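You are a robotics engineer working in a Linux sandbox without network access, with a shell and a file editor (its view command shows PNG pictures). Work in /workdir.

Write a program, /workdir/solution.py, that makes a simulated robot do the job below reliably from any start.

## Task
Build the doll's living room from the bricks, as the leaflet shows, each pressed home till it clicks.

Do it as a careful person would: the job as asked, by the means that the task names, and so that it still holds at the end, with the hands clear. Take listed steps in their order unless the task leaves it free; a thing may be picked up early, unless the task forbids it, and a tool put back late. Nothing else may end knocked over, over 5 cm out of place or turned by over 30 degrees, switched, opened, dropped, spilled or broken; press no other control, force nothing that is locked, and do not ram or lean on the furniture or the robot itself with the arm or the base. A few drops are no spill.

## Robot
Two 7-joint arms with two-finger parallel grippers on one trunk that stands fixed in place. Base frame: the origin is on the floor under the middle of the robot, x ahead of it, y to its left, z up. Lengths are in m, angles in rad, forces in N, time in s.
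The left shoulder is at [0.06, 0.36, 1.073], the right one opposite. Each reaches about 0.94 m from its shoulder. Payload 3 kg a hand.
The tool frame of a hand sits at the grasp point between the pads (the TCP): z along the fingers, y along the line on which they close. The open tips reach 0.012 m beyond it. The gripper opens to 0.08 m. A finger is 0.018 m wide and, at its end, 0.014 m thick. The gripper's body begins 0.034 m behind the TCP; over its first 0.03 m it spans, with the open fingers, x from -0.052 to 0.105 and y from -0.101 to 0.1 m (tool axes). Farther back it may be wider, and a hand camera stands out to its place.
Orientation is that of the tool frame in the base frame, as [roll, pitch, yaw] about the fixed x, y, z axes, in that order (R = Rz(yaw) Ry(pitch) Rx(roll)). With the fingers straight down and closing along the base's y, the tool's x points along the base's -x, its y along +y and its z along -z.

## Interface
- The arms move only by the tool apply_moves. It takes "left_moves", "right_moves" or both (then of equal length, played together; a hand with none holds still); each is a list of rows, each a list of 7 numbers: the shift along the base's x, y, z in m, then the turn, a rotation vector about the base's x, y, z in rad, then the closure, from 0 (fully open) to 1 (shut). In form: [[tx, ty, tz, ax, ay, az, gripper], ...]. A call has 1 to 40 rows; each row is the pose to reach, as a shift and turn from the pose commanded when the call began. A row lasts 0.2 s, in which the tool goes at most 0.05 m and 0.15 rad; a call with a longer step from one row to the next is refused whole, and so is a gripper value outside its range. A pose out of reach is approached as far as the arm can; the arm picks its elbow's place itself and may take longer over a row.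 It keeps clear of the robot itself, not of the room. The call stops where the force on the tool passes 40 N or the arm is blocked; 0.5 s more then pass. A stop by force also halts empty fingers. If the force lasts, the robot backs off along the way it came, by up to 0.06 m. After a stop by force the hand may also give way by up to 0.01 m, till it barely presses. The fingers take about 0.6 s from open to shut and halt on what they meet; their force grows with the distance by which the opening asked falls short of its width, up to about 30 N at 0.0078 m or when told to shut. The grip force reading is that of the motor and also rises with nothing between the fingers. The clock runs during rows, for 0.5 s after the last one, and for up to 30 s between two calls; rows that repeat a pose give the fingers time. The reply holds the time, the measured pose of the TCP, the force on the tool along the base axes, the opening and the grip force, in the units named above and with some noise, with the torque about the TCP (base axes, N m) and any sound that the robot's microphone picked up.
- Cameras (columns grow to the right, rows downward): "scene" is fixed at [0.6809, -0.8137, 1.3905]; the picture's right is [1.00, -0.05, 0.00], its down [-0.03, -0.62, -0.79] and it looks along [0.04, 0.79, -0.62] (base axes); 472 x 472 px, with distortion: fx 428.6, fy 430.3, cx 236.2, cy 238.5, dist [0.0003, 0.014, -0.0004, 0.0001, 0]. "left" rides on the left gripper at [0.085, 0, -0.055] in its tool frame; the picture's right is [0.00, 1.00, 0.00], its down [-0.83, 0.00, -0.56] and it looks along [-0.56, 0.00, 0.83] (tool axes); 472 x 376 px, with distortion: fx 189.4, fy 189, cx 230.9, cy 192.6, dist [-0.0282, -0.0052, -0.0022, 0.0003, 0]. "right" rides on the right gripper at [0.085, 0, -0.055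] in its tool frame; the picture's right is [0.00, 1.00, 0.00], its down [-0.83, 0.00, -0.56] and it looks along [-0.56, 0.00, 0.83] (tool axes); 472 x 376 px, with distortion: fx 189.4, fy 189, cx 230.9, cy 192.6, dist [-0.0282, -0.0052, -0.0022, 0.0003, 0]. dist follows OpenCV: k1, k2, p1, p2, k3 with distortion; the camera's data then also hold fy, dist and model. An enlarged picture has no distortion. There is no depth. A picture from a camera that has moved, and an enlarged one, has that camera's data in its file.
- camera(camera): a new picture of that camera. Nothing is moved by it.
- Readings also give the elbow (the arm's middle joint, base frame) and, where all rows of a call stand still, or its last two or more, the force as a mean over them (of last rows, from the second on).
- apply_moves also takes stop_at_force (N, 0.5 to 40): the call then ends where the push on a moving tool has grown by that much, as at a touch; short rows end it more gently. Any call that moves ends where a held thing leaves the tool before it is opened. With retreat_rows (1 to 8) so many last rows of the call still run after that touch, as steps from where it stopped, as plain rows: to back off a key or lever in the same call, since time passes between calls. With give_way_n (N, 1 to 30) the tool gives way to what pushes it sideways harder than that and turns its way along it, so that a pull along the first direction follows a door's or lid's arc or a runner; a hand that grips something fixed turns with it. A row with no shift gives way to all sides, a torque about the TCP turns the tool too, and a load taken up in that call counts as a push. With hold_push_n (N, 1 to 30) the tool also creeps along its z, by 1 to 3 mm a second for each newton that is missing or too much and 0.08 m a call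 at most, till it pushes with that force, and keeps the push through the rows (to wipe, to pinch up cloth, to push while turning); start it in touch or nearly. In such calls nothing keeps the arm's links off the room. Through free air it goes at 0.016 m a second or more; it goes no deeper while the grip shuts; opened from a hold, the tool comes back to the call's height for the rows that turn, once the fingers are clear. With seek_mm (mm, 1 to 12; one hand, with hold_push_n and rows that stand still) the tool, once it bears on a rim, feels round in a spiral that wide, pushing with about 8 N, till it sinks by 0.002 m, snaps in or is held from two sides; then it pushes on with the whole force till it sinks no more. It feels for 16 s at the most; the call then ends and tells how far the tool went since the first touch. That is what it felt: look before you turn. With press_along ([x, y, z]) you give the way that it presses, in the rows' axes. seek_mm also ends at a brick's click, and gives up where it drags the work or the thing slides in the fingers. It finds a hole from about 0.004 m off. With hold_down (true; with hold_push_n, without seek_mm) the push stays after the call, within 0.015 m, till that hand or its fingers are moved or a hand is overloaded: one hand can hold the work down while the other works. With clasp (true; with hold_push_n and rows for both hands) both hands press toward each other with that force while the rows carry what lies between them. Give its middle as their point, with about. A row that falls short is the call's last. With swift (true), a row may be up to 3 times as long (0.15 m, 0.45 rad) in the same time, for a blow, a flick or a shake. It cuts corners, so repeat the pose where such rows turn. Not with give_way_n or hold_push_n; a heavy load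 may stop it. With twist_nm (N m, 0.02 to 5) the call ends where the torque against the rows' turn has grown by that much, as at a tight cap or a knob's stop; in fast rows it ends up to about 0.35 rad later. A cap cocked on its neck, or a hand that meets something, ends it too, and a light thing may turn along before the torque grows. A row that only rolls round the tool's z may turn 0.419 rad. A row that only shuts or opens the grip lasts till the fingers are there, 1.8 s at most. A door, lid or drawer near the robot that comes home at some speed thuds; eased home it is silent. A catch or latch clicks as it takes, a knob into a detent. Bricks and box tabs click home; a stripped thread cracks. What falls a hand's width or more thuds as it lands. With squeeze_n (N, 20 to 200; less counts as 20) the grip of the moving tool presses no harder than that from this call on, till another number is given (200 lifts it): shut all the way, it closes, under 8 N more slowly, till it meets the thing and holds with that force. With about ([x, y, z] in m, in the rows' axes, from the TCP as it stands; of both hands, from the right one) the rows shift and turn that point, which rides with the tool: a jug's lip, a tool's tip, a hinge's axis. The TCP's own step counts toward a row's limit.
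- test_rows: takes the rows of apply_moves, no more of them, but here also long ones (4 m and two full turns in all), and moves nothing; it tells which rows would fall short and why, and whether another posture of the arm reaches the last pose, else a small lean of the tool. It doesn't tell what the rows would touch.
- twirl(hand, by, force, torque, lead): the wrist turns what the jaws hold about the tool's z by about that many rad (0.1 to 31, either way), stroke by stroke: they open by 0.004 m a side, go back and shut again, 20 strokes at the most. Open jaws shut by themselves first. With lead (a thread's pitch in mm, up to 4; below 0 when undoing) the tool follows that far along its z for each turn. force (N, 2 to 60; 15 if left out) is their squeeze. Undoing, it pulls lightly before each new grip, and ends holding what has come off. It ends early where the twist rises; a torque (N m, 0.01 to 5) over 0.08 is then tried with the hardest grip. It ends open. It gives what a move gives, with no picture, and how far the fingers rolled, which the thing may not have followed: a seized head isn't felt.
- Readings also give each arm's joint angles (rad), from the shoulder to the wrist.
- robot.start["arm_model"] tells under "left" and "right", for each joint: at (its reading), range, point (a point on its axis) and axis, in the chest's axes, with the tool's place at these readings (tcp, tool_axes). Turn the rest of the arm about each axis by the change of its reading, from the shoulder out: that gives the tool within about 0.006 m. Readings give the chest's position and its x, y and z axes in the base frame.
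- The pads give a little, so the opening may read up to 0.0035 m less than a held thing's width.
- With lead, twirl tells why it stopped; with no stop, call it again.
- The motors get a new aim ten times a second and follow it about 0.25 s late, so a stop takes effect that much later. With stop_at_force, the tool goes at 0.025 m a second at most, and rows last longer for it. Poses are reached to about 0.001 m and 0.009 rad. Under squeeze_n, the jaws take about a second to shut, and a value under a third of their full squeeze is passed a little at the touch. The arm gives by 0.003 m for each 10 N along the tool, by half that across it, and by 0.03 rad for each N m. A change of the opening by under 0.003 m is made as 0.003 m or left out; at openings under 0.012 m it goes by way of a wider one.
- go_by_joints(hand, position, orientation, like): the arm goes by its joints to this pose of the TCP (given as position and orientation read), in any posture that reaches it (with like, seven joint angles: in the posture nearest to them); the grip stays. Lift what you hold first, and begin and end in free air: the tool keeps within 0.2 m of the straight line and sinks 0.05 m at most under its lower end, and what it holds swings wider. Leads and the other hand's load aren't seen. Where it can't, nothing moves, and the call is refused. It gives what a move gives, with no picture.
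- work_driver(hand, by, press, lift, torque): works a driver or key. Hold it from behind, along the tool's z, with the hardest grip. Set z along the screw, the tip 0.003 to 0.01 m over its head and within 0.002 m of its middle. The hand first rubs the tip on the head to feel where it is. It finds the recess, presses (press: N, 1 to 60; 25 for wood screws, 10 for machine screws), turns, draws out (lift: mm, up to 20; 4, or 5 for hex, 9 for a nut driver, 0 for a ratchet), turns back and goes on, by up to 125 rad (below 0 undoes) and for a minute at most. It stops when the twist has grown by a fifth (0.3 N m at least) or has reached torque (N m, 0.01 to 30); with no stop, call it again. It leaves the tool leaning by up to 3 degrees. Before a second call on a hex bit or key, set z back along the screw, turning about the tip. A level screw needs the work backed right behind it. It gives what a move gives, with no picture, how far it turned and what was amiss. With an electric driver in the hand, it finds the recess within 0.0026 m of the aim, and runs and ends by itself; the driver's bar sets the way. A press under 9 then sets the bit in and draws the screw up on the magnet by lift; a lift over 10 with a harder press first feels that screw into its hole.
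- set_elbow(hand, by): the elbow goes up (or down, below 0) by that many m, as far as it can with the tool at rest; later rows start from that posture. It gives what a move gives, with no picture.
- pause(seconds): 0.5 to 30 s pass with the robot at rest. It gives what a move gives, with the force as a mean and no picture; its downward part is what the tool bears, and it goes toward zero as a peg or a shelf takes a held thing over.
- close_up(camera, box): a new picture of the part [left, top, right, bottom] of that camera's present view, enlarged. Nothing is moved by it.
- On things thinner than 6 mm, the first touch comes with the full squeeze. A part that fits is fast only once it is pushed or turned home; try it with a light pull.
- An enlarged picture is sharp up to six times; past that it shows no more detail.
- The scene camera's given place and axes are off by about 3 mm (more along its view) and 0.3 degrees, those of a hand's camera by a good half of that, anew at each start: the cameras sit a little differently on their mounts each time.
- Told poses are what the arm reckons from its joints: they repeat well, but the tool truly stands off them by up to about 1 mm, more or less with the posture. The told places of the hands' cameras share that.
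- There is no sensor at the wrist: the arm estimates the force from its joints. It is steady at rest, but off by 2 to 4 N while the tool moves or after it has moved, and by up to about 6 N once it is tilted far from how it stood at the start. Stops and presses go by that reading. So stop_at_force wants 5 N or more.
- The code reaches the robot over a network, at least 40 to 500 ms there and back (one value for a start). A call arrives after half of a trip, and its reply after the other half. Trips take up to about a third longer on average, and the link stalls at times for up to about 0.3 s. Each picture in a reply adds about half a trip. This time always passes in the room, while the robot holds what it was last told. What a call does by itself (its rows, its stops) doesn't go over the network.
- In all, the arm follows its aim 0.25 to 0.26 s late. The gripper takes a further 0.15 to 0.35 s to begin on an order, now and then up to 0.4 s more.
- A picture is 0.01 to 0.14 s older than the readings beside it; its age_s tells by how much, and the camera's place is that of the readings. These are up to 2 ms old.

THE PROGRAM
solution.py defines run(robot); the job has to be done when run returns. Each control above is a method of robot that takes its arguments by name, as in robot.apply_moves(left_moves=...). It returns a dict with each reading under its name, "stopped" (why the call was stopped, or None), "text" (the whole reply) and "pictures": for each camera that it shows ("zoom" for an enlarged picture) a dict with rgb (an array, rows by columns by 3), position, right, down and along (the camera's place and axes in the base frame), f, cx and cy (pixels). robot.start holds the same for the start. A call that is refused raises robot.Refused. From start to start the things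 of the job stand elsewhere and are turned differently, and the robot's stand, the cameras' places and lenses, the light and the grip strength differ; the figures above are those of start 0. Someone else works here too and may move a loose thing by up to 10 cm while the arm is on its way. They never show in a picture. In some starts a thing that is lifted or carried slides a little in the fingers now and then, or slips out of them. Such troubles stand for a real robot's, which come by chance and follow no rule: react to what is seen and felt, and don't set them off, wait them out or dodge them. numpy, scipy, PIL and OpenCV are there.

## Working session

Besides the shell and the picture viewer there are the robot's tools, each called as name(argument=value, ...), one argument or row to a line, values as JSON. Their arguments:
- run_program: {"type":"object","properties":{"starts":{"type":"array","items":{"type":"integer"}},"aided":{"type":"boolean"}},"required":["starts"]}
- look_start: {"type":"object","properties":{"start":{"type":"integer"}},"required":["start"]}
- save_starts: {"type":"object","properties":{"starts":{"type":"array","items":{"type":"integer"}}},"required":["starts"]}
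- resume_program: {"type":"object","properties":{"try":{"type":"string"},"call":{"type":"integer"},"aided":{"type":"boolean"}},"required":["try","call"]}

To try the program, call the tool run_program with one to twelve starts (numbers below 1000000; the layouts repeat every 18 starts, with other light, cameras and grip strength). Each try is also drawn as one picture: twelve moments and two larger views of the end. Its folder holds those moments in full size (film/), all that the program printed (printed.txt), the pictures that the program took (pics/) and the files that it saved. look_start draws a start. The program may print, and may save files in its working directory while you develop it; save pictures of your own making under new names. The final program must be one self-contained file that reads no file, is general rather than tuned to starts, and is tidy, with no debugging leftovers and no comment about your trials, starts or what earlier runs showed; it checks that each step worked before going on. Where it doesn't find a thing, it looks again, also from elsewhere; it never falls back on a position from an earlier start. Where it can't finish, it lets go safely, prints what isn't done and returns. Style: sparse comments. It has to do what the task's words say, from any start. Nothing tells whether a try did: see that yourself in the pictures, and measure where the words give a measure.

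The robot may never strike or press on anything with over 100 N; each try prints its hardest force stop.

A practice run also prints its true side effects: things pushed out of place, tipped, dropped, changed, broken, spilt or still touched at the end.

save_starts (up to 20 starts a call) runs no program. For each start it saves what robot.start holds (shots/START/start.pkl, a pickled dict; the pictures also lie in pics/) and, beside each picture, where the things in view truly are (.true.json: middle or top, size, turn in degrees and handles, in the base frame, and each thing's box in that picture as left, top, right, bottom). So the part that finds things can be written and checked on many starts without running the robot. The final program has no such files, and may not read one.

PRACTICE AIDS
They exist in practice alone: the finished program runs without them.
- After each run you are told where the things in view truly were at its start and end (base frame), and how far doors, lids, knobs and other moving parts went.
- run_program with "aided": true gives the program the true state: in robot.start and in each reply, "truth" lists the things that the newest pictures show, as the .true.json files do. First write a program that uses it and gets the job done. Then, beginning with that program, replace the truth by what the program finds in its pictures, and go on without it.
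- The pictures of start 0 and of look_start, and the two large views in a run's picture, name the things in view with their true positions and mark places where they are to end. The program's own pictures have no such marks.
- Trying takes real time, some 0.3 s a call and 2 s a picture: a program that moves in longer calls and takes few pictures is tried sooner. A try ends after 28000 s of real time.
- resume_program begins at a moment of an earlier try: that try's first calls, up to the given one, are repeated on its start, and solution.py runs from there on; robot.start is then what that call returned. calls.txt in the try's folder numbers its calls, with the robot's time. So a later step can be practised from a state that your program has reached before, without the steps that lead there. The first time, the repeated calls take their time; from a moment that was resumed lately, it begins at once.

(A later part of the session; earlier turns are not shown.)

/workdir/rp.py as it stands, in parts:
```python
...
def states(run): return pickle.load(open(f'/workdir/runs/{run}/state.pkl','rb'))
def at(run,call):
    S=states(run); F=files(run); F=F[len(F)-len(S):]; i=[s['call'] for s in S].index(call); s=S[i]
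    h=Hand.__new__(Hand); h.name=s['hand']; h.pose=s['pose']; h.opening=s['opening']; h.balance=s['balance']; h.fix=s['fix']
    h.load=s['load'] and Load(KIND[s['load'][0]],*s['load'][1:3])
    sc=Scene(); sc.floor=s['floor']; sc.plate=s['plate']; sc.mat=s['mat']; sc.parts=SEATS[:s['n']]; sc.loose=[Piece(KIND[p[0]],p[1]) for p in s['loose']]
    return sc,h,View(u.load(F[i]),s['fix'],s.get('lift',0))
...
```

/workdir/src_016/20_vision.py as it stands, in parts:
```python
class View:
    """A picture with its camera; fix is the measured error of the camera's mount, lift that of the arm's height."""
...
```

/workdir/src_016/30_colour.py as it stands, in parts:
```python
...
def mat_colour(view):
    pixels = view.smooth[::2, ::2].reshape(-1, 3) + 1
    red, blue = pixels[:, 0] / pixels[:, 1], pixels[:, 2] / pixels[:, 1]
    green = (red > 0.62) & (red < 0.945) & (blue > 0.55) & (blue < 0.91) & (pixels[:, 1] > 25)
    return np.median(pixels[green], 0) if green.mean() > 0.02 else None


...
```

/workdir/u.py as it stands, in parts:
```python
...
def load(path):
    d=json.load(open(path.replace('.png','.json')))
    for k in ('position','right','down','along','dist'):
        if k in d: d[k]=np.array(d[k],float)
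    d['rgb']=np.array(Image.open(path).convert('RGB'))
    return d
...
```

```bash
cd /workdir && sed -n 340,680p src/60_job.py
```

```text
        raise Setback("there is no free place on the mat")

    def put_down(self, hand, sure=True):
        """Lays the held piece on the mat; unless it is sure to stand there, it is listed as a stray."""
        for _ in range(3):
            self.travel(hand, self.free_spot(hand), 0.02)
            view = hand.look()
            self.scene.see_load(hand, view)
            self.scene.scan(hand, view)
            tool = self.free_spot(hand)
            if apart(tool, hand.pose) < 0.03 and abs(hand.heading(tool) - hand.heading(hand.pose)) < 0.1:
                break
        self.travel(hand, tool, 0)
        hand.feel(shifted(tool, (0, 0, -0.002)))
        if hand.pose[2, 3] > tool[2, 3] + 0.006:
            raise Setback("the place on the mat is not free")
        (self.scene.loose if sure else self.scene.strays).append(Piece(hand.load.kind, tool @ hand.load.T))
        self.release(hand)
        hand.rise(self.safe_height(hand))

    def clear_away(self, pieces):
        """Carries one of these pieces to a free place."""
        grasp = min(self.grasps(pieces), key=lambda grasp: grasp.cost, default=None)
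        if grasp is None:
            raise Setback("what is in the way can't be gripped")
        self.pick(grasp.piece.kind, grasp)
        self.put_down(grasp.hand)

    def fetch(self, kind, seat):
        """Returns a hand that holds the piece upright and can reach its seat."""
        for _ in range(4):
            grasp = self.choose(kind, seat)
            if grasp.final:
                self.make_reachable(grasp.hand, kind, seat)
            if self.pick(kind, grasp).final and grasp.final:
                return grasp.hand
            self.put_down(grasp.hand)
        raise Setback(f"the {kind.name} can't be gripped upright")

    # Getting back a piece that has gone astray

    def whereabouts(self, stray):
        """Places to look: where a picture shows the piece's colour unaccounted for, and where it was last."""
        scene, tried = self.scene, []
        self.active.rise(scene.floor + 0.15)
        for hand, view in itertools.chain([(self.active, self.active.look())], self.look_outs(self.hands)):
            scene.see_plate(hand, view)
            for place in (scene.plan(hand, view).strangest(stray.kind.colour, scene.known(), stray.T[:3, 3]), stray.T[:3, 3]):
                if place is not None and all(np.linalg.norm((place - other)[:2]) > 0.025 for other in tried):
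                    tried.append(place)
                    yield place

    def locate(self, kind, place):
        """The piece as it lies near place, seen from three sides; None if it isn't there."""
        scene, hand = self.scene, self.hands[0 if place[1] > 0.04 * -self.active.side else 1]
        hunt = Hunt(kind, place, scene.known(), scene.floor)
        hand.gap = FULL_GAP
        for heading in sorted(np.array([0, -np.pi / 2, -np.pi]) * hand.side, reverse=hand.heading(hand.aim) > -hand.side * np.pi / 2):
            self.travel(hand, hand.within_reach(upright(hunt.place + (0, 0, 0.13), heading)))
            view = hand.look(hunt.place + (0, 0, BRICK), 0.12)
            scene.align(hand, view)
            hunt.add(view, scene.plan(hand, view), hand.cover())
        T, score, worth = hunt.find()
        return Piece(kind, T) if score > 0.45 and worth > 0.1 else None

    def any_grasp(self, piece):
        """The best grasp of a piece in any pose that leaves the fingers room, if there is one."""
        scene, options = self.scene, pinches(piece)
        others = [solid for solid in scene.built() + scene.lying() if apart(solid.frame, piece.T) < 0.3]
        hands = sorted(self.hands, key=lambda hand: hand is not self.active)
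        grasps = []
        for spare, room in ((0.007, 0.003), (0.004, 0.001)):
            for (cost, tool, width), hand in itertools.product(options, hands):
                if width + 2 * spare > FULL_GAP or not hand.reaches(tool) or hand.side * tool[1, 3] < -0.15:
                    continue
                points = np.vstack([hand_points(tool, gap) for gap in (width, width + 2 * spare)])
                if points[:, 2].min() > scene.floor + 0.002 and clearance(points + (0, 0, room - 0.0007), others) > room:
                    grasps.append(Grasp(cost - 100 * spare, hand, piece, tool, width, width + 2 * spare, False))
                    break
        return min(grasps, key=lambda grasp: grasp.cost, default=None)

    def retrieve(self):
        """Finds the latest stray piece and, unless it stands on the mat ready to be taken, moves it nearer to that."""
        scene, kind = self.scene, self.scene.strays[-1].kind
        piece = next(filter(None, (self.locate(kind, place) for place in self.whereabouts(scene.strays[-1]))), None)
        if piece is None:
            scene.strays.pop()
            return
        standing = Piece(kind, scene.on_floor(piece.T))
        if tilt_of(piece.T) < 0.1 and piece.T[2, 3] < scene.floor + 0.004 and self.grasps([standing]):
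            scene.strays.pop()
            scene.loose.append(standing)
            return
        scene.strays[-1] = piece
        grasp = self.any_grasp(piece)
        if grasp is None:
            self.clear_away([other for other in scene.loose if near(other, [piece], 0.1)])
            return
        grasp.hand.gap = grasp.gap
        self.travel(grasp.hand, grasp.tool, 0)
        shift = scene.see_shift(grasp.hand, piece)
        self.take(grasp._replace(piece=Piece(kind, shifted(piece.T, shift)), tool=shifted(grasp.tool, shift)), 0.35 * grasp.width)
        scene.strays.pop()
        self.put_down(grasp.hand, sure=False)

    # Pressing it home

    def way_round(self, hand, kind, seat, tool, gap):
        """Of the turns that look the same, the one with room for the tool and the camera on the hand's own side."""
        options = []
        for quarters in range(0, 4, 1 if kind.nx == kind.ny else 2):
            turned = seat @ quarter_turn(quarters)
            there = self.scene.plate @ shifted(turned, (0, 0, STUD_H)) @ tool
            room = clearance(hand_points(there, gap), self.scene.built() + self.scene.lying())
            turn = abs(hand.heading(there) + hand.side * np.pi / 2)
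            options.append((turn + 10 * (room < 0.001) + 20 * (not hand.reaches(there)), turned))
        return min(options, key=lambda option: option[0])[1]

    def aside(self, kind, seat):
        """A small shift that keeps a piece off its neighbours on the way down."""
        shift = np.zeros(3)
        for other, frame in self.scene.parts:
            between = seat[:3, 3] - frame[:3, 3]
            gaps = np.abs(between[:2]) - half_size(kind) - half_size(other)
            if abs(between[2]) < 0.001 and gaps.min() < -0.002 < gaps.max() < 0.002:
                shift[gaps.argmax()] = 0.0018 * np.sign(between[gaps.argmax()])
        return shift

    def hovering(self, hand, frame, aside=(0, 0, 0)):
        return self.scene.plate @ shifted(frame, np.add(aside, (0, 0, HOVER))) @ inverse(hand.load.T)

    def check_load(self, hand, view):
        kind = hand.load.kind
        if not self.scene.see_load(hand, view):
            raise Setback(f"the {kind.name} is not seen in the fingers")
        slid = grip_on(kind) @ hand.load.T
        if abs(slid[1, 3]) > 0.007 or abs(slid[2, 3]) > 0.0013 + 0.2 * kind.height or tilt_of(slid) > 0.12:
            raise Setback(f"the {kind.name} has slid in the fingers")

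    def bring(self, hand, seat):
        """Carries the piece to just over its studs; returns the seat, turned as the piece will go on."""
        scene, (kind, held, width) = self.scene, hand.load
        frame, aside = self.way_round(hand, kind, seat, inverse(held), width + 0.008), self.aside(kind, seat)
        self.travel(hand, self.hovering(hand, frame, aside), 0)
        view = hand.look((scene.plate @ frame)[:3, 3], 0.11)
        self.check_load(hand, view)
        if not scene.track_plate(hand, view, scene.plate, least=0.6):
            raise Setback("the base plate has moved")
        self.travel(hand, self.hovering(hand, frame, aside), 0)
        if hand.feel(self.hovering(hand, frame, aside)):
            raise Setback(f"the {kind.name} met something on the way down")
        return frame

    def line_up(self, hand, frame):
        """Sets the piece square over its studs by close pictures; returns how high it then hangs."""
        scene, kind = self.scene, hand.load.kind
        for allowed in np.linspace(0.0004, 0.0011, 10):
            view = hand.look(carry(hand.pose @ hand.load.T, (0, 0, kind.height / 2)), 0.07)
            self.check_load(hand, view)
            if not scene.track_plate(hand, view, scene.plate, shift=0.003, yaw=0.02, least=0.68):
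                raise Setback("the base plate is not seen plainly")
            seat = scene.plate @ frame
            off = inverse(seat) @ hand.pose @ hand.load.T
            askew = abs(yaw_of(off)) > 0.006 + allowed / 0.1
            if tilt_of(off) > 0.012 + allowed / 0.06:
                hand.aim = hand.pose
                hand.move(shifted(self.hovering(hand, frame), (0, 0, 0.001)), 0.002)
            elif askew or np.linalg.norm(off[:2, 3]) > allowed:
                shift = (0, 0, HOVER) - off[:3, 3]
                hand.nudge(seat[:3, :3] @ (shift * (1, 1, abs(shift[2]) > 0.0009)), -yaw_of(off) * askew)
            else:
                return off[2, 3]
        raise Setback(f"the {kind.name} can't be lined up")

    def set_on(self, hand, seat):
        """Puts the piece on its studs and presses; it is let go only once it has entered them."""
        frame, kind = self.bring(hand, seat), hand.load.kind
        height = self.line_up(hand, frame)
        fast = self.ear.fast
        self.seating = Seating(hand, frame, fast)
        entered = hand.press(height - 0.0028, 17) or self.ear.fast > fast or hand.seek()
        # Beside a tile the fingertips come down on studs, so it is pressed home from on top.
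        if self.ear.fast == fast and kind.studs:
            entered |= hand.press(0, 33)
        if self.ear.fast == fast and not entered:
            self.seating = None
            raise Setback(f"the {kind.name} does not go onto its studs")
        self.release(hand)

    def inspect(self, hand, kind, frame):
        """The pose of the piece relative to its seat, or None if it isn't seen there from two sides."""
        for turn, height in ((0, 0.03), (0.7, 0.05)):
            tool = self.scene.plate @ frame @ level((0, 0, height), turn * hand.side) @ grip_on(kind)
            hand.rise(tool[2, 3])
            hand.gap = max(hand.gap, 0.04)
            if apart(tool, hand.pose) > 0.02 or turn:
                self.travel(hand, tool)
            elif hand.opening < 0.01:
                hand.set_gap(hand.gap)
            off = self.scene.see_seat(hand, kind, frame)
            if off is not None:
                return off
        return None

    def press_top(self, hand, kind, frame):
        hand.set_gap(0)
        hand.move(shifted(self.scene.plate @ frame @ tips_on(kind), (0, 0, 0.007)), 0.01)
        hand.press(0.004, 34)

    def make_fast(self, kind, seat):
        """Sees that the piece that was set on is home, and presses it on top if not."""
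        hand, frame, fast = self.seating
        for presses_left in (2, 1, 0):
            off = self.inspect(hand, kind, frame)
            centred = off is not None and np.linalg.norm(off[:2, 3]) < 0.002
            sunk = centred and off[2, 3] < 0.0014 and tilt_of(off) < 0.045
            if not (centred and presses_left) or (sunk and self.ear.fast > fast):
                break
            self.press_top(hand, kind, frame)
        self.seating = None
        if self.ear.fast <= fast and not sunk:
            self.scene.strays.append(Piece(kind, self.scene.plate @ frame))
            raise Setback(f"the {kind.name} did not go home")
        self.scene.parts.append((kind, seat))

    def add(self, kind, seat):
        if self.seating is None:
            self.set_on(self.fetch(kind, seat), seat)
        self.make_fast(kind, seat)

    def reopen(self, kind, seat):
        """Puts a built piece back on the list, as one that has just been set on."""
        hand = self.hands[0 if seat[1, 3] > 0 else 1]
        self.make_reachable(hand, kind, seat)
        self.scene.parts = [part for part in self.scene.parts if part[1] is not seat]
        self.todo.insert(0, (kind, seat))
        self.seating = Seating(hand, self.way_round(hand, kind, seat, tips_on(kind), 0), self.ear.fast)

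    def add_next(self):
        self.persist(self.add, *self.todo[0])
        self.todo.pop(0)

    def mend(self):
        """If fewer pieces are fast than are built, presses on the topmost, the latest first, till that is made good."""
        for part in reversed(self.scene.topmost()):
            if self.ear.fast < len(self.scene.parts) - 1:
                self.persist(self.reopen, *part)
                self.add_next()
        self.ear.fast = len(self.scene.parts) - 1

    # The whole job

    def get_clear(self, hand):
        """Lifts the hand clear, looks at how things stand and puts down what it still holds."""
        scene = self.scene
        if hand.load and (self.seating or hand.opening < hand.load.width - 0.005):
            if not self.seating:
                scene.strays.append(Piece(hand.load.kind, hand.pose @ hand.load.T))
            self.release(hand)
        hand.rise(self.safe_height(hand))
        hand.move(hand.within_reach(raised(hand.aim, scene.floor + 0.15)), 0.02)
        if len(scene.mat):
            self.take_stock(hand)
        if hand.load:
            self.put_down(hand, sure=False)

    def recover(self):
        self.get_clear(self.active)
        for _ in range(5):
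            if self.scene.strays:
                self.retrieve()
        self.scene.strays.clear()

    def persist(self, step, *arguments):
        """Does a step, starting it anew after each setback."""
        for attempt in range(1, ATTEMPTS + 1):
            try:
                if attempt > 1:
                    self.recover()
                return step(*arguments)
            except Setback as setback:
                if attempt == ATTEMPTS:
                    raise
                print("trying again:", setback)

    def check_model(self):
        scene, hand = self.scene, self.active
        hand.gap = FULL_GAP
        self.travel(hand, hand.within_reach(upright(scene.plate[:3, 3] + (-0.01, 0, 0.14), 0)))
        view = hand.look(scene.plate[:3, 3], 0.13)
        if not scene.track_plate(hand, view, scene.plate):
            raise Setback("the model is not seen where it was built")
        for kind in scene.unseen_parts(hand, view):
            print("not seen in its place:", kind.name)

    def build(self):
        for hand in self.hands:
            self.park(hand)
        for step, hand in itertools.product((self.survey, self.calibrate), self.hands):
            self.persist(step, hand)
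        while self.todo:
            self.add_next()
            self.mend()
        if np.linalg.norm(self.pulled) > 0.035 and not self.in_the_way(-self.pulled):
            with contextlib.suppress(Setback):
                self.slide_plate(-self.pulled)
        self.persist(self.check_model)

    def let_go(self, hand):
        """Sets what the hand still holds on whatever is below it."""
        if hand.load:
            hand.feel(shifted(hand.aim, (0, 0, self.scene.floor - hand.aim[2, 3])))
            self.release(hand)

    def withdraw(self):
        """Leaves the hands empty and clear, as far as that can be done."""
        for hand in sorted(self.hands, key=lambda hand: hand is not self.active):
            for step in ([self.get_clear] if hand.load else []) + [self.let_go, self.park]:
                try:
                    step(hand)
                except (Setback, hand.robot.Refused) as trouble:
                    print("while withdrawing:", trouble)


def run(robot):
    builder = Builder(robot)
    try:
        builder.build()
    except (Setback, robot.Refused) as trouble:
        print("stopped:", trouble)
    finally:
        builder.withdraw()
    if builder.todo:
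        print(f"not built: the last {len(builder.todo)} pieces of the leaflet, from the {builder.todo[0][0].name} on")
    else:
        print("the living room is built")
```

```bash
cd /workdir && cat hs.py rp.py rehunt.py lg.sh dbg.py ed.py; ls runs | tail -30; ls runs/016_start200 | head -20; ls shots
```

```text
from hunt import *
import re
def hunts(run): return pickle.load(open(f'/workdir/runs/{run}/hunts.pkl','rb'))
def story(run):
    out=[]
    for l in open(f'/workdir/runs/{run}/log.txt'):
        m=re.match(r'\s*([\d.]+) #(\d+) (.*)',l)
        if not m: out.append(l.rstrip()); continue
        t,c,r=m.groups(); r=r.strip()
        if r.startswith('INJ'): out.append('#%s %s %s'%(c,cur,r[9:]))
        elif r.startswith('add ==='): cur=r[13:r.index('[')]
        elif r.startswith('hunt'): out[-1]+=' | #%s %s'%(c,re.sub(r'\.\d\d| \|.*\]','',r[5:r.index(']')+1])+r[r.index(']')+1:].replace('tilt ','/').replace('score ','s').replace('worth ','w'))
        elif r.startswith('any_grasp'): out[-1]+=' G('+' '.join(r.split()[2:13:2][:1]+r.split()[4:13:2])+')'
        elif r.startswith('SETBACK') and 'inject' not in r:
            if not out: out.append('')
            if r[11:] not in out[-1]: out[-1]+=' <<%s #%s>>'%(r[11:],c)
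    return '\n'.join(out)
def sheet(run,name='v/a.png',only=None):
    ims=[]
    for h in hunts(run):
        if only and h['calls'][-1] not in only: continue
        kind=KIND[h['kind']]; T=h['found'][0]; row=[]
        for c in h['calls'][::2] if not only else h['calls']:
            sc,hd,v=at(run,c); sc.plate=at(run,h['calls'][0])[0].plate; sc.align(hd,v)
            im=crop(v,draw(v,alone(kind),T,sc.built(),3),carry(T,(0,0,0.01)),3,0.06)
            row.append(cv2.resize(im,(220,220),interpolation=cv2.INTER_AREA))
        im=np.hstack(row); cv2.putText(im,'%d %.2f'%(h['calls'][-1],h['found'][1]),(3,16),0,0.55,(255,255,0),1); ims.append(im)
    return ims
if __name__=='__main__':
    for r in sys.argv[1:]: print(r); print(story(r))
from dbg import *
import glob,u,sys
KIND={k.name:k for k in LOOSE_KINDS}
SEATS=[(BASE,np.eye(4))]+[(k,seat_of(k,*p)) for _,k,*p in LEAFLET]
def files(run): return [f for f in sorted(glob.glob(f'/workdir/runs/{run}/pics/*.png'),key=lambda f:int(f.split('/')[-1].split('_')[0])) if '/000_' not in f]
def states(run): return pickle.load(open(f'/workdir/runs/{run}/state.pkl','rb'))
def at(run,call):
    S=states(run); F=files(run); F=F[len(F)-len(S):]; i=[s['call'] for s in S].index(call); s=S[i]
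    h=Hand.__new__(Hand); h.name=s['hand']; h.pose=s['pose']; h.opening=s['opening']; h.balance=s['balance']; h.fix=s['fix']
    h.load=s['load'] and Load(KIND[s['load'][0]],*s['load'][1:3])
    sc=Scene(); sc.floor=s['floor']; sc.plate=s['plate']; sc.mat=s['mat']; sc.parts=SEATS[:s['n']]; sc.loose=[Piece(KIND[p[0]],p[1]) for p in s['loose']]
    return sc,h,View(u.load(F[i]),s['fix'],s.get('lift',0))
if __name__=='__main__':
    ims=[at(sys.argv[1],int(c))[2].rgb for c in sys.argv[2:]]
    montage(ims,'v/a.png',min(3,len(ims)),1 if len(ims)>2 else 1.5)
from hs import *
import lib
def rehunt(run,h):
    hunt,got=setup(run,h['calls'],KIND[h['kind']],h['place']); return hunt
if __name__=='__main__':
    ims=[]
    for a in sys.argv[1:]:
        run,*cs=a.split(':')
        for h in hunts(run):
            if cs and str(h['calls'][-1]) not in cs: continue
            hunt=rehunt(run,h); t=time.time(); r=hunt.find(); T=r[0]; O=h['found'][0]
            d=cdist(carry(T,hull_points(hunt.kind)),carry(O,hull_points(hunt.kind))).min(1).max()
            print(run,h['calls'][-1],h['kind'],'tilt %.0f z %.1f'%(np.degrees(tilt_of(T)),(T[2,3]-hunt.floor)*1000),np.round(r[1:],2),'was',np.round(h['found'][1:],2),'moved %.1f'%(d*1000),'t %.0f'%(time.time()-t))
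            ims+=show(hunt,T)
    montage(ims[:36],'v/a.png',6,1)
#!/bin/bash
awk -v a=$2 -v b=$3 '{n=substr($2,2)+0} n>=a && n<=b' /workdir/runs/$1/log.txt | sed 's/-0\. /0 /g; s/{.stop_at_force.: 7}/G/; s/stopped in row.*as much as was asked.*/TOUCH/; s/  */ /g' | cut -c1-${4:-150}
import pickle,numpy as np,cv2,time
from lib import *
from showlog import grid as montage
def draw(view,parts,T,cover=(),k=2,im=None):
    e=Edges(view,parts,T,cover)
    if im is None: im=cv2.resize(view.rgb,None,fx=k,fy=k,interpolation=cv2.INTER_CUBIC)
    if len(e.points)==0: return im
    ok=e.agreement(T)>0.2
    for p,o in zip(view.project(carry(T,e.points)),ok):
        cv2.circle(im,(int((p[0]+.5)*k*8-4),int((p[1]+.5)*k*8-4)),8,(0,255,255) if o else (255,0,255),-1,cv2.LINE_AA,3)
    return im
def six(T): return np.round(np.append(T[:3,3]*1000,np.degrees(turn_of(T))),2)
np.set_printoptions(suppress=True,linewidth=160)
RUNS=['007_start0','008_start5','008_start10','008_start29']
def logs(r): return pickle.load(open(f'/workdir/runs/{r}/log.pkl','rb'))
PAL=np.array([(0,0,0),(60,60,90),(90,130,90),(150,150,150),(255,255,255),(210,190,120),(220,0,0),(0,60,255),(100,50,10),(255,150,0),(0,255,0),(255,120,200)],np.uint8)
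def sub(f,a,b,n=1):
    s=open(f).read(); assert a in s,(f,a); open(f,'w').write(s.replace(a,b) if n==0 else s.replace(a,b,n))
def between(f,a,b,new):
    s=open(f).read(); i=s.index(a); j=s.index(b,i) if b else len(s); open(f,'w').write(s[:i]+new+s[j:])
G='src/10_geometry.py'; V='src/20_vision.py'; C='src/30_colour.py'; H='src/40_hand.py'; S='src/50_scene.py'; J='src/60_job.py'; D='debug_tail.py'
012_start101
013_start108
013_start109
013_start110
013_start111
013_start112
013_start113
013_start114
013_start115
013_start116
013_start117
013_start124
013_start125
014_start108
015_start108
015_start109
015_start110
015_start111
016_start200
016_start201
016_start202
016_start203
016_start204
016_start205
016_start206
016_start207
016_start208
016_start209
016_start210
016_start211
calls.txt
film
film.png
hunts.pkl
log.txt
pics
printed.txt
solution.py
state.pkl
0
1
10
11
12
13
14
15
16
17
2
3
4
5
6
7
8
9
```

save_starts(
  starts=[207,300,301,302,303,304,305,306,307,308,309,310,311,312,313,314,315,316,317,318],
)

```text
shots/207: start.pkl, pics/000_scene.true.json, pics/000_right.true.json, pics/000_left.true.json
shots/300: start.pkl, pics/000_scene.true.json, pics/000_right.true.json, pics/000_left.true.json
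shots/301: start.pkl, pics/000_scene.true.json, pics/000_right.true.json, pics/000_left.true.json
shots/302: start.pkl, pics/000_scene.true.json, pics/000_right.true.json, pics/000_left.true.json
shots/303: start.pkl, pics/000_scene.true.json, pics/000_right.true.json, pics/000_left.true.json
shots/304: start.pkl, pics/000_scene.true.json, pics/000_right.true.json, pics/000_left.true.json
shots/305: start.pkl, pics/000_scene.true.json, pics/000_right.true.json, pics/000_left.true.json
shots/306: start.pkl, pics/000_scene.true.json, pics/000_right.true.json, pics/000_left.true.json
shots/307: start.pkl, pics/000_scene.true.json, pics/000_right.true.json, pics/000_left.true.json
shots/308: start.pkl, pics/000_scene.true.json, pics/000_right.true.json, pics/000_left.true.json
shots/309: start.pkl, pics/000_scene.true.json, pics/000_right.true.json, pics/000_left.true.json
shots/310: start.pkl, pics/000_scene.true.json, pics/000_right.true.json, pics/000_left.true.json
shots/311: start.pkl, pics/000_scene.true.json, pics/000_right.true.json, pics/000_left.true.json
shots/312: start.pkl, pics/000_scene.true.json, pics/000_right.true.json, pics/000_left.true.json
shots/313: start.pkl, pics/000_scene.true.json, pics/000_right.true.json, pics/000_left.true.json
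shots/314: start.pkl, pics/000_scene.true.json, pics/000_right.true.json, pics/000_left.true.json
shots/315: start.pkl, pics/000_scene.true.json, pics/000_right.true.json, pics/000_left.true.json
shots/316: start.pkl, pics/000_scene.true.json, pics/000_right.true.json, pics/000_left.true.json
shots/317: start.pkl, pics/000_scene.true.json, pics/000_right.true.json, pics/000_left.true.json
shots/318: start.pkl, pics/000_scene.true.json, pics/000_right.true.json, pics/000_left.true.json
```

save_starts(
  starts=[319,320,321,322,323,324,325,326,327,328,329,330,331,332,333,334,335,336,337,338],
)

```text
shots/319: start.pkl, pics/000_scene.true.json, pics/000_right.true.json, pics/000_left.true.json
shots/320: start.pkl, pics/000_scene.true.json, pics/000_right.true.json, pics/000_left.true.json
shots/321: start.pkl, pics/000_scene.true.json, pics/000_right.true.json, pics/000_left.true.json
shots/322: start.pkl, pics/000_scene.true.json, pics/000_right.true.json, pics/000_left.true.json
shots/323: start.pkl, pics/000_scene.true.json, pics/000_right.true.json, pics/000_left.true.json
shots/324: start.pkl, pics/000_scene.true.json, pics/000_right.true.json, pics/000_left.true.json
shots/325: start.pkl, pics/000_scene.true.json, pics/000_right.true.json, pics/000_left.true.json
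shots/326: start.pkl, pics/000_scene.true.json, pics/000_right.true.json, pics/000_left.true.json
shots/327: start.pkl, pics/000_scene.true.json, pics/000_right.true.json, pics/000_left.true.json
shots/328: start.pkl, pics/000_scene.true.json, pics/000_right.true.json, pics/000_left.true.json
shots/329: start.pkl, pics/000_scene.true.json, pics/000_right.true.json, pics/000_left.true.json
shots/330: start.pkl, pics/000_scene.true.json, pics/000_right.true.json, pics/000_left.true.json
shots/331: start.pkl, pics/000_scene.true.json, pics/000_right.true.json, pics/000_left.true.json
shots/332: start.pkl, pics/000_scene.true.json, pics/000_right.true.json, pics/000_left.true.json
shots/333: start.pkl, pics/000_scene.true.json, pics/000_right.true.json, pics/000_left.true.json
shots/334: start.pkl, pics/000_scene.true.json, pics/000_right.true.json, pics/000_left.true.json
shots/335: start.pkl, pics/000_scene.true.json, pics/000_right.true.json, pics/000_left.true.json
shots/336: start.pkl, pics/000_scene.true.json, pics/000_right.true.json, pics/000_left.true.json
shots/337: start.pkl, pics/000_scene.true.json, pics/000_right.true.json, pics/000_left.true.json
shots/338: start.pkl, pics/000_scene.true.json, pics/000_right.true.json, pics/000_left.true.json
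```

save_starts(
  starts=[339,340,341,342,343,344,345,346,347,348,349,350,351,352,353,354,355,356,357,358],
)

```text
shots/339: start.pkl, pics/000_scene.true.json, pics/000_right.true.json, pics/000_left.true.json
shots/340: start.pkl, pics/000_scene.true.json, pics/000_right.true.json, pics/000_left.true.json
shots/341: start.pkl, pics/000_scene.true.json, pics/000_right.true.json, pics/000_left.true.json
shots/342: start.pkl, pics/000_scene.true.json, pics/000_right.true.json, pics/000_left.true.json
shots/343: start.pkl, pics/000_scene.true.json, pics/000_right.true.json, pics/000_left.true.json
shots/344: start.pkl, pics/000_scene.true.json, pics/000_right.true.json, pics/000_left.true.json
shots/345: start.pkl, pics/000_scene.true.json, pics/000_right.true.json, pics/000_left.true.json
shots/346: start.pkl, pics/000_scene.true.json, pics/000_right.true.json, pics/000_left.true.json
shots/347: start.pkl, pics/000_scene.true.json, pics/000_right.true.json, pics/000_left.true.json
shots/348: start.pkl, pics/000_scene.true.json, pics/000_right.true.json, pics/000_left.true.json
shots/349: start.pkl, pics/000_scene.true.json, pics/000_right.true.json, pics/000_left.true.json
shots/350: start.pkl, pics/000_scene.true.json, pics/000_right.true.json, pics/000_left.true.json
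shots/351: start.pkl, pics/000_scene.true.json, pics/000_right.true.json, pics/000_left.true.json
shots/352: start.pkl, pics/000_scene.true.json, pics/000_right.true.json, pics/000_left.true.json
shots/353: start.pkl, pics/000_scene.true.json, pics/000_right.true.json, pics/000_left.true.json
shots/354: start.pkl, pics/000_scene.true.json, pics/000_right.true.json, pics/000_left.true.json
shots/355: start.pkl, pics/000_scene.true.json, pics/000_right.true.json, pics/000_left.true.json
shots/356: start.pkl, pics/000_scene.true.json, pics/000_right.true.json, pics/000_left.true.json
shots/357: start.pkl, pics/000_scene.true.json, pics/000_right.true.json, pics/000_left.true.json
shots/358: start.pkl, pics/000_scene.true.json, pics/000_right.true.json, pics/000_left.true.json
```

```bash
cd /workdir && cat showlog.py u.py hunt.py; cat > t18.py <<'E'
from dbg import *
import glob
ims=[]
for s in sorted(int(d.split('/')[-1]) for d in glob.glob('shots/*')):
    st=pickle.load(open(f'shots/{s}/start.pkl','rb'))
    row=[]
    for n in ('left','right'):
        v=View(st['pictures'][n]); m=mat_colour(v)
        row.append('None' if m is None else '%.2f %.2f %3.0f'%(m[0]/m[1],m[2]/m[1],m[1]))
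        if s in (207,300,301,302,303,304,305,306,307,308): ims.append(v.rgb)
    print(s,row, end=' ; ')
montage(ims,'v/a.png',5,0.6)
E
python3 t18.py
```

```text
import pickle,sys,numpy as np
from PIL import Image
def grid(ims,out,cols=4,scale=1):
    ims=[Image.fromarray(i) for i in ims]
    ims=[i.resize((int(i.width*scale),int(i.height*scale)),Image.LANCZOS) for i in ims]
    w=max(i.width for i in ims);h=max(i.height for i in ims)
    M=Image.new('RGB',(w*min(cols,len(ims)),h*((len(ims)+cols-1)//cols)))
    for k,i in enumerate(ims): M.paste(i,((k%cols)*w,(k//cols)*h))
    M.save(out)
import numpy as np, json, pickle, cv2
from PIL import Image
def load(path):
    d=json.load(open(path.replace('.png','.json')))
    for k in ('position','right','down','along','dist'):
        if k in d: d[k]=np.array(d[k],float)
    d['rgb']=np.array(Image.open(path).convert('RGB'))
    return d
def proj(p,P):
    R=np.array([p['right'],p['down'],p['along']]); c=(np.asarray(P,float)-p['position'])@R.T
    x,y=c[...,0]/c[...,2],c[...,1]/c[...,2]
    if 'dist' in p:
        k1,k2,p1,p2,k3=p['dist']; r=x*x+y*y; s=1+k1*r+k2*r*r+k3*r**3
        x,y=x*s+2*p1*x*y+p2*(r+2*x*x),y*s+p1*(r+2*y*y)+2*p2*x*y
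    return np.stack([p['f']*x+p['cx'],p.get('fy',p['f'])*y+p['cy']],-1)
def ortho(p,z,x0,x1,y0,y1,res):
    X,Y=np.meshgrid(np.arange(x1,x0,-res),np.arange(y1,y0,-res),indexing='ij')
    uv=proj(p,np.stack([X,Y,0*X+z],-1)).astype(np.float32)
    return cv2.remap(p['rgb'],uv[...,0],uv[...,1],cv2.INTER_LINEAR)
def truth(i):
    T={}
    for c in ['scene','left','right']:
        for t in json.load(open(f'/workdir/shots/{i}/pics/000_{c}.true.json'))['things']: T[(t['name'],tuple(t['centre']))]=t
    return list(T.values())
from rp import *
def setup(run,calls,kind,place):
    got=[at(run,c) for c in calls]; sc=got[0][0]
    hunt=Hunt(kind,np.array(place),sc.known(),sc.floor)
    for s,h,v in got: sc.align(h,v); hunt.add(v,sc.plan(h,v),h.cover())
    return hunt,got
def crop(view,im,p,k,half=0.055):
    u=view.project(p)*k; r=half/view.pixel_size(p)*k
    M=np.array([[150/r,0,150-u[0]*150/r],[0,150/r,150-u[1]*150/r]])
    return cv2.warpAffine(im,M,(300,300),flags=cv2.INTER_AREA)
def show(hunt,T):
    p=carry(T,hunt.middle)
    return [crop(v,draw(v,alone(hunt.kind),T,c,3),p,3) for v,c,*_ in hunt.sights]
if __name__=='__main__':
    sc,h,v=at('013_start117',436); sc.loose=[p for p in sc.loose if p.kind!=POT]
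    place=sc.plan(h,v).strangest('brown',sc.known(),h.pose[:3,3]); print(place)
    t=time.time()
    hunt=Hunt(POT,place,sc.known(),sc.floor)
    for c in (436,442,445):
        s,h,v=at('013_start117',c); sc.align(h,v); hunt.add(v,sc.plan(h,v),h.cover())
    print(time.time()-t)
    for T,w in hunt.candidates(): print(round(w,3),six(T))
    print(time.time()-t)
    T,s,w=hunt.find(); print(six(T),s,w,time.time()-t)
    montage(show(hunt,T),'v/a.png',3,1)
    P=pinches(Piece(POT,T)); print(len(P),time.time()-t)
    for c,tool,w in P[:5]: print(c,six(inverse(T)@tool@DOWN),w)
0 ['0.87 0.78  84', '0.82 0.78  72'] ; 1 ['0.85 0.75 137', '0.89 0.73 130'] ; 2 ['0.88 0.75 119', '0.87 0.77 108'] ; 3 ['0.87 0.81  98', '0.86 0.80  82'] ; 4 ['0.85 0.80 102', '0.84 0.84 112'] ; 5 ['0.89 0.73 125', '0.88 0.70 123'] ; 6 ['0.86 0.73 103', '0.84 0.74 103'] ; 7 ['0.90 0.72 108', '0.90 0.76 104'] ; 8 ['0.87 0.73  98', '0.89 0.71  91'] ; 9 ['0.86 0.78  85', '0.89 0.77 101'] ; 10 ['0.87 0.75  83', '0.89 0.73  88'] ; 11 ['0.90 0.75 141', '0.89 0.75 113'] ; 12 ['0.91 0.71 118', '0.88 0.73 111'] ; 13 ['0.87 0.77 107', '0.91 0.75 140'] ; 14 ['0.88 0.73 110', '0.87 0.71 103'] ; 15 ['0.88 0.75 117', '0.88 0.74 142'] ; 16 ['0.90 0.75 134', '0.86 0.79 123'] ; 17 ['0.77 0.85  85', '0.85 0.82 104'] ; 207 ['None', '0.90 0.76 120'] ; 300 ['0.85 0.77 119', '0.84 0.78 115'] ; 301 ['0.91 0.70 150', '0.90 0.72 140'] ; 302 ['0.82 0.85 139', '0.83 0.87 148'] ; 303 ['0.88 0.77 101', '0.88 0.76  84'] ; 304 ['0.83 0.75 108', '0.84 0.76 102'] ; 305 ['0.93 0.73 109', '0.90 0.74 100'] ; 306 ['0.87 0.75 123', '0.88 0.74 119'] ; 307 ['0.85 0.76 109', '0.83 0.77 126'] ; 308 ['0.86 0.80 133', '0.85 0.79 112'] ; 309 ['0.90 0.78  85', '0.86 0.80  79'] ; 310 ['0.87 0.73  89', '0.92 0.71 103'] ; 311 ['0.87 0.77 133', '0.83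 0.78 130'] ; 312 ['0.92 0.73  96', '0.88 0.76 110'] ; 313 ['0.91 0.75 131', '0.83 0.79 125'] ; 314 ['0.85 0.77 145', '0.83 0.80 150'] ; 315 ['0.88 0.77 136', '0.92 0.74 160'] ; 316 ['0.93 0.72 146', '0.92 0.74 138'] ; 317 ['0.93 0.71 110', '0.90 0.72 100'] ; 318 ['0.83 0.75  87', '0.89 0.73 112'] ; 319 ['0.93 0.71 111', '0.92 0.71  98'] ; 320 ['0.88 0.74 121', '0.86 0.71  91'] ; 321 ['0.87 0.76 131', '0.86 0.77 137'] ; 322 ['0.86 0.78 102', '0.83 0.74 103'] ; 323 ['0.86 0.77 112', '0.85 0.75 106'] ; 324 ['0.86 0.76 133', '0.82 0.79 134'] ; 325 ['0.88 0.76 118', '0.90 0.71  88'] ; 326 ['0.80 0.83 137', '0.83 0.83 118'] ; 327 ['0.84 0.76 129', '0.86 0.74 112'] ; 328 ['0.87 0.80 154', '0.89 0.77 144'] ; 329 ['0.82 0.84 103', '0.86 0.80 114'] ; 330 ['0.84 0.79 130', '0.87 0.76  95'] ; 331 ['0.85 0.77 112', '0.89 0.74  94'] ; 332 ['0.86 0.77  93', '0.87 0.77 100'] ; 333 ['0.78 0.77 100', '0.85 0.73  98'] ; 334 ['0.87 0.76 129', '0.86 0.77 129'] ; 335 ['0.89 0.74  93', '0.90 0.73 106'] ; 336 ['0.89 0.77  87', '0.92 0.71  87'] ; 337 ['0.86 0.75  92', '0.85 0.76 111'] ; 338 ['0.85 0.76 129', '0.85 0.77 144'] ; 339 ['0.90 0.76  92', '0.76 0.86 104'] ; 340 ['0.91 0.74  99', '0.85 0.80  91'] ; 341 ['0.85 0.75 129', '0.87 0.75 117'] ; 342 ['0.82 0.79 131', '0.84 0.78 136'] ; 343 ['0.92 0.73 109', '0.87 0.75 113'] ; 344 ['0.86 0.79  93', '0.86 0.81 109'] ; 345 ['0.93 0.69  97', '0.91 0.71 110'] ; 346 ['0.85 0.78 102', '0.84 0.79 110'] ; 347 ['0.88 0.72 109', '0.86 0.73 112'] ; 348 ['0.92 0.73 114', '0.91 0.73 110'] ; 349 ['0.86 0.76 110', '0.82 0.79  90'] ; 350 ['0.87 0.77 128', '0.83 0.80 120'] ; 351 ['0.89 0.74 111', '0.90 0.72 103'] ; 352 ['0.86 0.79  95', '0.84 0.83  91'] ; 353 ['0.89 0.75  95', '0.87 0.74 105'] ; 354 ['0.88 0.73  96', '0.85 0.74 104'] ; 355 ['0.84 0.79 103', '0.84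 0.79 110'] ; 356 ['0.89 0.75 123', '0.88 0.75 135'] ; 357 ['0.86 0.77 110', '0.88 0.76 105'] ; 358 ['0.85 0.78 102', '0.87 0.78 104'] ; 
```

View /workdir/v/a.png

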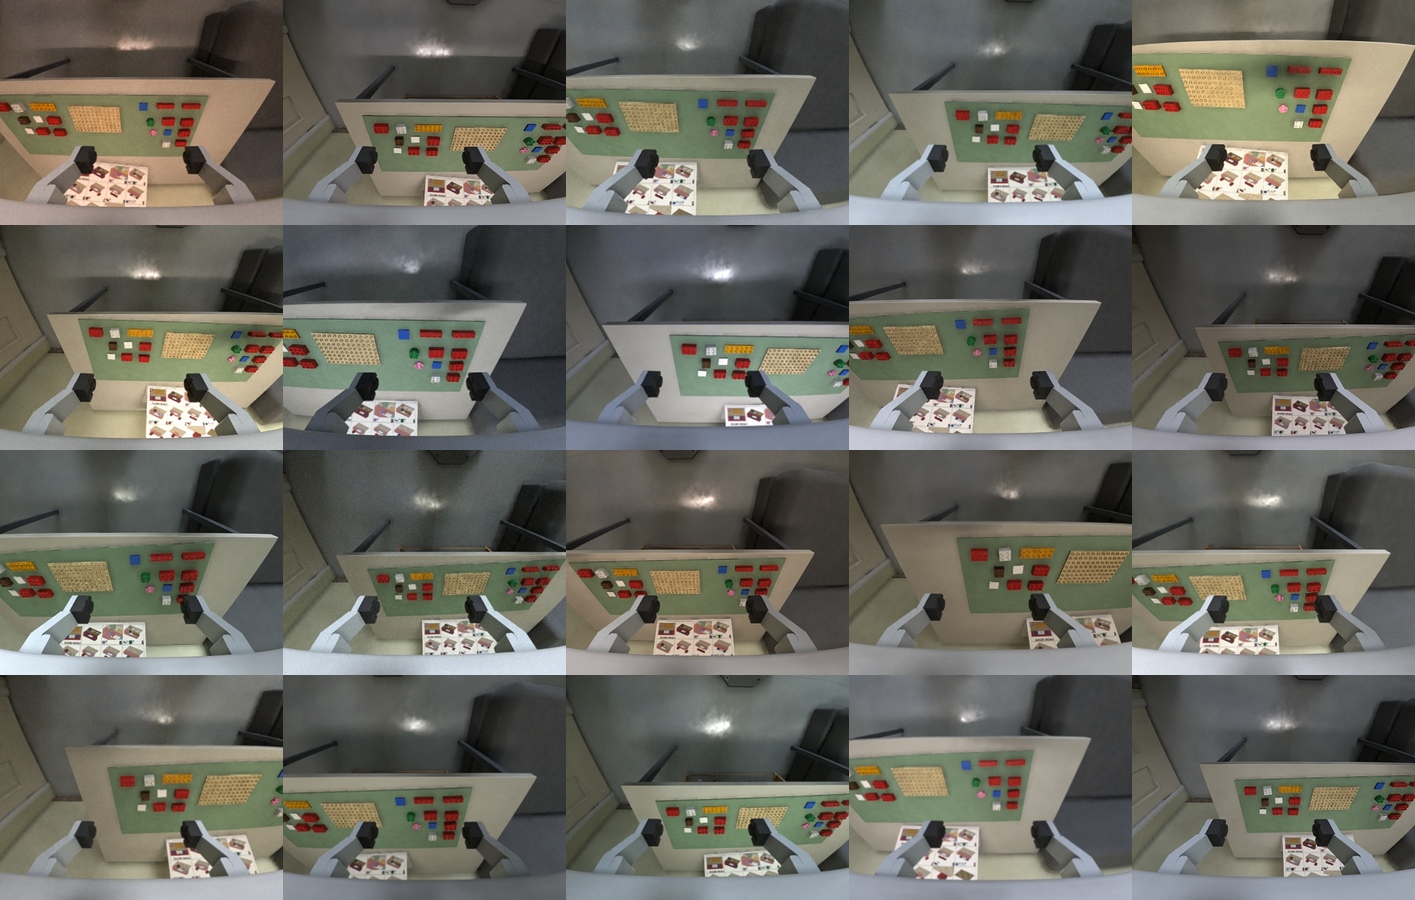

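```bash
cd /workdir && cat > t18.py <<'E'
from rp import *
def mat2(view):
    pixels = view.smooth[::2, ::2].reshape(-1, 3) + 1
    pixels = pixels[pixels[:, 1] > 25]
    tint = np.log(pixels[:, ::2] / pixels[:, 1:2])
    green = -(tint - np.median(tint, 0)).max(1)
    greenest = np.median(tint[green > np.percentile(green, 95)], 0)
    return np.median(pixels[np.linalg.norm(tint - greenest, axis=1) < 0.09], 0)
d=[]
for s in sorted(int(d.split('/')[-1]) for d in glob.glob('shots/*')):
    st=pickle.load(open(f'shots/{s}/start.pkl','rb'))
    for n in ('left','right'):
        v=View(st['pictures'][n]); m=mat_colour(v); m2=mat2(v)
        if m is None: print(s,n,m2/m2[1]); continue
        e=(m2/m2[1]-m/m[1])[::2]; d.append(e)
        if abs(e).max()>0.02: print(s,n,e.round(3),(m/m[1]).round(2))
print(np.mean(d,0),np.std(d,0))
d=[]
for r in sorted(glob.glob('runs/01[36]*')):
    r=r[5:]; S=states(r)
    for n in ('left','right'):
        s=next((s for s in S if s['hand']==n),None)
        if not s: continue
        sc,h,v=at(r,s['call']); m2=mat2(v); m=s['balance']
        if m is None: print(r,n,m2/m2[1]); continue
        e=(m2/m2[1]-m/m[1])[::2]; d.append(e)
        if abs(e).max()>0.02: print(r,n,e.round(3),(m/m[1]).round(2))
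print(np.mean(d,0),np.std(d,0))
E
python3 t18.py
```

```text
4 right [-0.051 -0.03 ] [0.84 1.   0.84]
207 left [1.019844  1.        0.6981187]
326 right [-0.031 -0.023] [0.83 1.   0.83]
[-0.00146799 -0.0016072 ] [0.0058255 0.0033411]
013_start110 left [0.9418879 1.        0.7213948]
016_start205 right [0.97173536 1.         0.7168219 ]
016_start207 left [1.017674   1.         0.69709057]
016_start211 left [0.95210403 1.         0.6831772 ]
[-0.00327017 -0.00384823] [0.00452009 0.00289479]
```

```bash
cd /workdir && python3 hs.py 016_start200 016_start202 016_start204 016_start205 | cut -c1-900
```

```text
016_start200
#51 0 red 2x3 brick  tilt | #65 [796 188 770 /143 z 24.9 s0.94 w1.07 t 6 G(left 15.92 0.048 0.062 36 -20) | #89 [854 116 760 /90 z 15.2 s0.85 w0.90 t 5 G(left 16.06 0.048 0.062 -146 32) <<retrieve the grip on the red 2x3 brick missed #97>> | #106 [853 116 760 /91 z 15.2 s0.85 w0.89 t 5 G(left 16.09 0.048 0.062 -146 32) | #126 [808 167 760 /90 z 14.3 s0.81 w0.94 t 7 G(left 12.01 0.048 0.062 -145 -0) | #147 [804 148 745 /0 z -0.5 s0.94 w1.10 t 5
#201 2 red 2x3 brick  seat | #212 [732 -37 753 /2 z 8.3 s0.92 w0.82 t 5 G(left 7.67 0.048 0.062 -89 -0) | #233 [820 209 743 /0 z -1.7 s0.77 w1.01 t 4
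#290 4 red 2x3 brick  tilt | #304 [789 184 770 /146 z 25.1 s0.98 w1.07 t 4 G(left 16.73 0.048 0.062 -162 42) | #324 [741 271 758 /90 z 12.5 s0.62 w0.82 t 5 G(left 10.61 0.048 0.062 16 -20) | #347 [866 178 743 /1 z -1.8 s0.97 w1.03 t 4
#442 7 white tile  path | #453 [787 -113 750 /179 z 4.6 s0.97 w1.33 t 2 G(right 22.91 0.032 0.046 73 -0) | #473 [793 -184 749 /179 z 4.0 s0.94 w1.34 t 3 G(right 22.92 0.032 0.046 -62 -0) | #493 [761 -175 750 /179 z 5.0 s0.94 w1.30 t 2 G(right 22.99 0.032 0.046 207 -0) | #513 [821 -168 750 /179 z 4.9 s0.95 w1.31 t 2 G(right 22.86 0.032 0.046 207 -0) | #534 [819 -174 750 /179 z 4.4 s0.94 w1.33 t 2 G(right 22.82 0.032 0.046 -63 -0) <<pick the white tile is no longer there #548>>
016_start202
#121 3 red 2x3 brick  path | #132 [741 149 747 /0 z -0.3 s0.97 w1.12 t 5
#206 6 white tile  path | #217 [719 -17 777 /1 z 29.6 s1.00 w1.33 t 3 G(left 8.43 0.032 0.046 -90 -0) | #238 [755 271 747 /4 z -0.2 s0.82 w1.19 t 3
#309 8 blue tile  any | #320 [727 145 752 /179 z 4.9 s0.92 w1.41 t 3 G(left 22.93 0.032 0.046 53 -0) | #340 [744 278 753 /179 z 5.7 s0.84 w1.17 t 2 G(left 22.04 0.032 0.046 53 -10) | #361 [734 291 753 /179 z 5.6 s0.95 w1.27 t 3 G(left 22.62 0.032 0.046 -37 -0) | #381 [740 287 753 /179 z 5.8 s0.94 w1.30 t 4 G(left 22.19 0.032 0.046 -127 -10) | #401 [834 348 753 /178 z 5.9 s0.90 w1.32 t 2 G(left 22.15 0.032 0.046 -37 -10)
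#458 9 blue tile  path | #469 [753 139 753 /179 z 5.0 s0.98 w1.41 t 2 G(left 23.00 0.032 0.046 -113 -0) | #489 [818 319 753 /179 z 5.3 s0.99 w1.31 t 4 G(left 22.08 0.032 0.046 66 -10) | #509 [739 305 753 /179 z 5.5 s0.97 w1.27 t 2 G(left 22.47 0.032 0.046 -28 -0) | #530 [746 296 753 /179 z 5.5 s0.99 w1.23 t 3 G(left 22.24 0.032 0.046 -169 -0) | #550 [793 334 753 /179 z 5.7 s0.99 w1.24 t 2 G(left 22.25 0.032 0.046 -79 -0) <<set_on the blue tile does not go onto its studs #585>> | #602 [682 180 754 /174 z 6.2 s0.95 w1.34 t 3 G(left 21.82 0.032 0.046 -90 -10) | #622 [682 196 754 /175 z 6.3 s0.95 w1.31 t 3 G(left 22.58 0.032 0.046 90 -0) | #642 [755 326 754 /174 z 6.4 s0.94 w1.26 t 2 G(left 22.55 0.032 0.046 -88 -0) | #662 [791 327 753 /176 z 5.4 s0.99 w1.27 t 3 G(left 22.32 0.032 0.046 92 -0) | #682 [792 327 754 /176 z 5.9 s0.99 w1.32 t 3 G(left 22.20 0.032 0.046 -177 -10) | #734 [694 176 7
016_start204
#48 0 red 2x3 brick  path | #59 [732 47 755 /0 z 9.6 s0.95 w1.05 t 5 G(left 7.66 0.032 0.046 -187 -0) | #79 [804 131 745 /1 z -0.7 s0.97 w1.08 t 5 <<pick the red 2x3 brick is no longer there #105>>
#115 1 red 2x3 brick  path | #126 [746 -104 751 /15 z 5.7 s0.93 w1.13 t 6 G(right 7.74 0.032 0.046 109 -0) | #146 [750 -180 745 /0 z -0.9 s0.95 w1.10 t 5
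#212 3 red 2x3 brick  path | #223 [739 194 758 /32 z 12.7 s0.96 w1.08 t 5 G(left 7.62 0.032 0.046 -70 -0) | #243 [757 217 745 /0 z -0.5 s0.95 w1.13 t 4
#342 7 white tile  path | #353 [772 -117 750 /179 z 4.8 s0.89 w1.34 t 2 G(right 22.96 0.032 0.046 -59 -0) | #373 [753 -178 750 /179 z 4.9 s0.90 w1.35 t 2 G(right 22.89 0.032 0.046 -59 -0) | #394 [747 -191 751 /179 z 5.6 s0.91 w1.34 t 2 G(right 22.27 0.032 0.046 211 -0) | #414 [794 -183 750 /179 z 4.9 s0.88 w1.35 t 2 G(right 22.86 0.032 0.046 -58 -0) | #434 [750 -185 750 /179 z 4.9 s0.90 w1.35 t 3 G(right 22.90 0.032 0.046 -59 -0) <<pick the white tile is no longer there #450>>
016_start205
#142 4 red 2x3 brick  path | #153 [742 141 749 /7 z 3.0 s0.97 w1.08 t 4 G(left 8.32 0.048 0.062 -148 -0) | #174 [758 260 746 /0 z -0.9 s0.96 w1.11 t 6
#259 7 white tile  path | #270 [730 -45 776 /0 z 29.9 s0.98 w1.34 t 2 G(right 8.15 0.032 0.046 9 -0) | #290 [766 -189 746 /2 z -0.4 s0.93 w1.36 t 2
#330 8 blue tile  any | #341 [801 -15 752 /179 z 5.5 s0.99 w1.33 t 2 G(None) <<clear_away what is in the way can't be gripped #341>> | #350 [801 -16 751 /177 z 4.4 s0.98 w1.35 t 3 G(None) | #359 [801 -15 753 /179 z 6.1 s0.99 w1.33 t 2 G(right 27.99 0.043 0.057 212 12) | #382 [755 -232 751 /177 z 4.4 s0.83 w1.08 t 3 G(right 22.75 0.032 0.046 211 -0) | #403 [824 -185 751 /180 z 4.9 s0.91 w1.32 t 3 G(right 22.95 0.032 0.046 31 -0) | #423 [782 -198 751 /178 z 4.6 s0.94 w1.30 t 2 G(right 22.89 0.032 0.046 -59 -0) | #444 [805 -235 754 /175 z 8.0 s0.87 w1.19 t 3 G(right 21.85 0.036 0.050 -90 -20) <<set_on the blue tile does not go onto its studs #513>> | #530 [770 -188 751 /176 z 4.9 s0.97 w1.19 t 3 G(right 22.61 0.032 0.046 -89 -0) | #550 [767 -183 752 /177 z 5.2 s0.99 w1.23 t 3 G(right 22.13 0.032 0.046 91 -10) | #570 [769 -202 752 /175 z 5.5 s0.97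 w1.15 t 3 G(right 22.49 0.032 0.046 -88 -0) 
```

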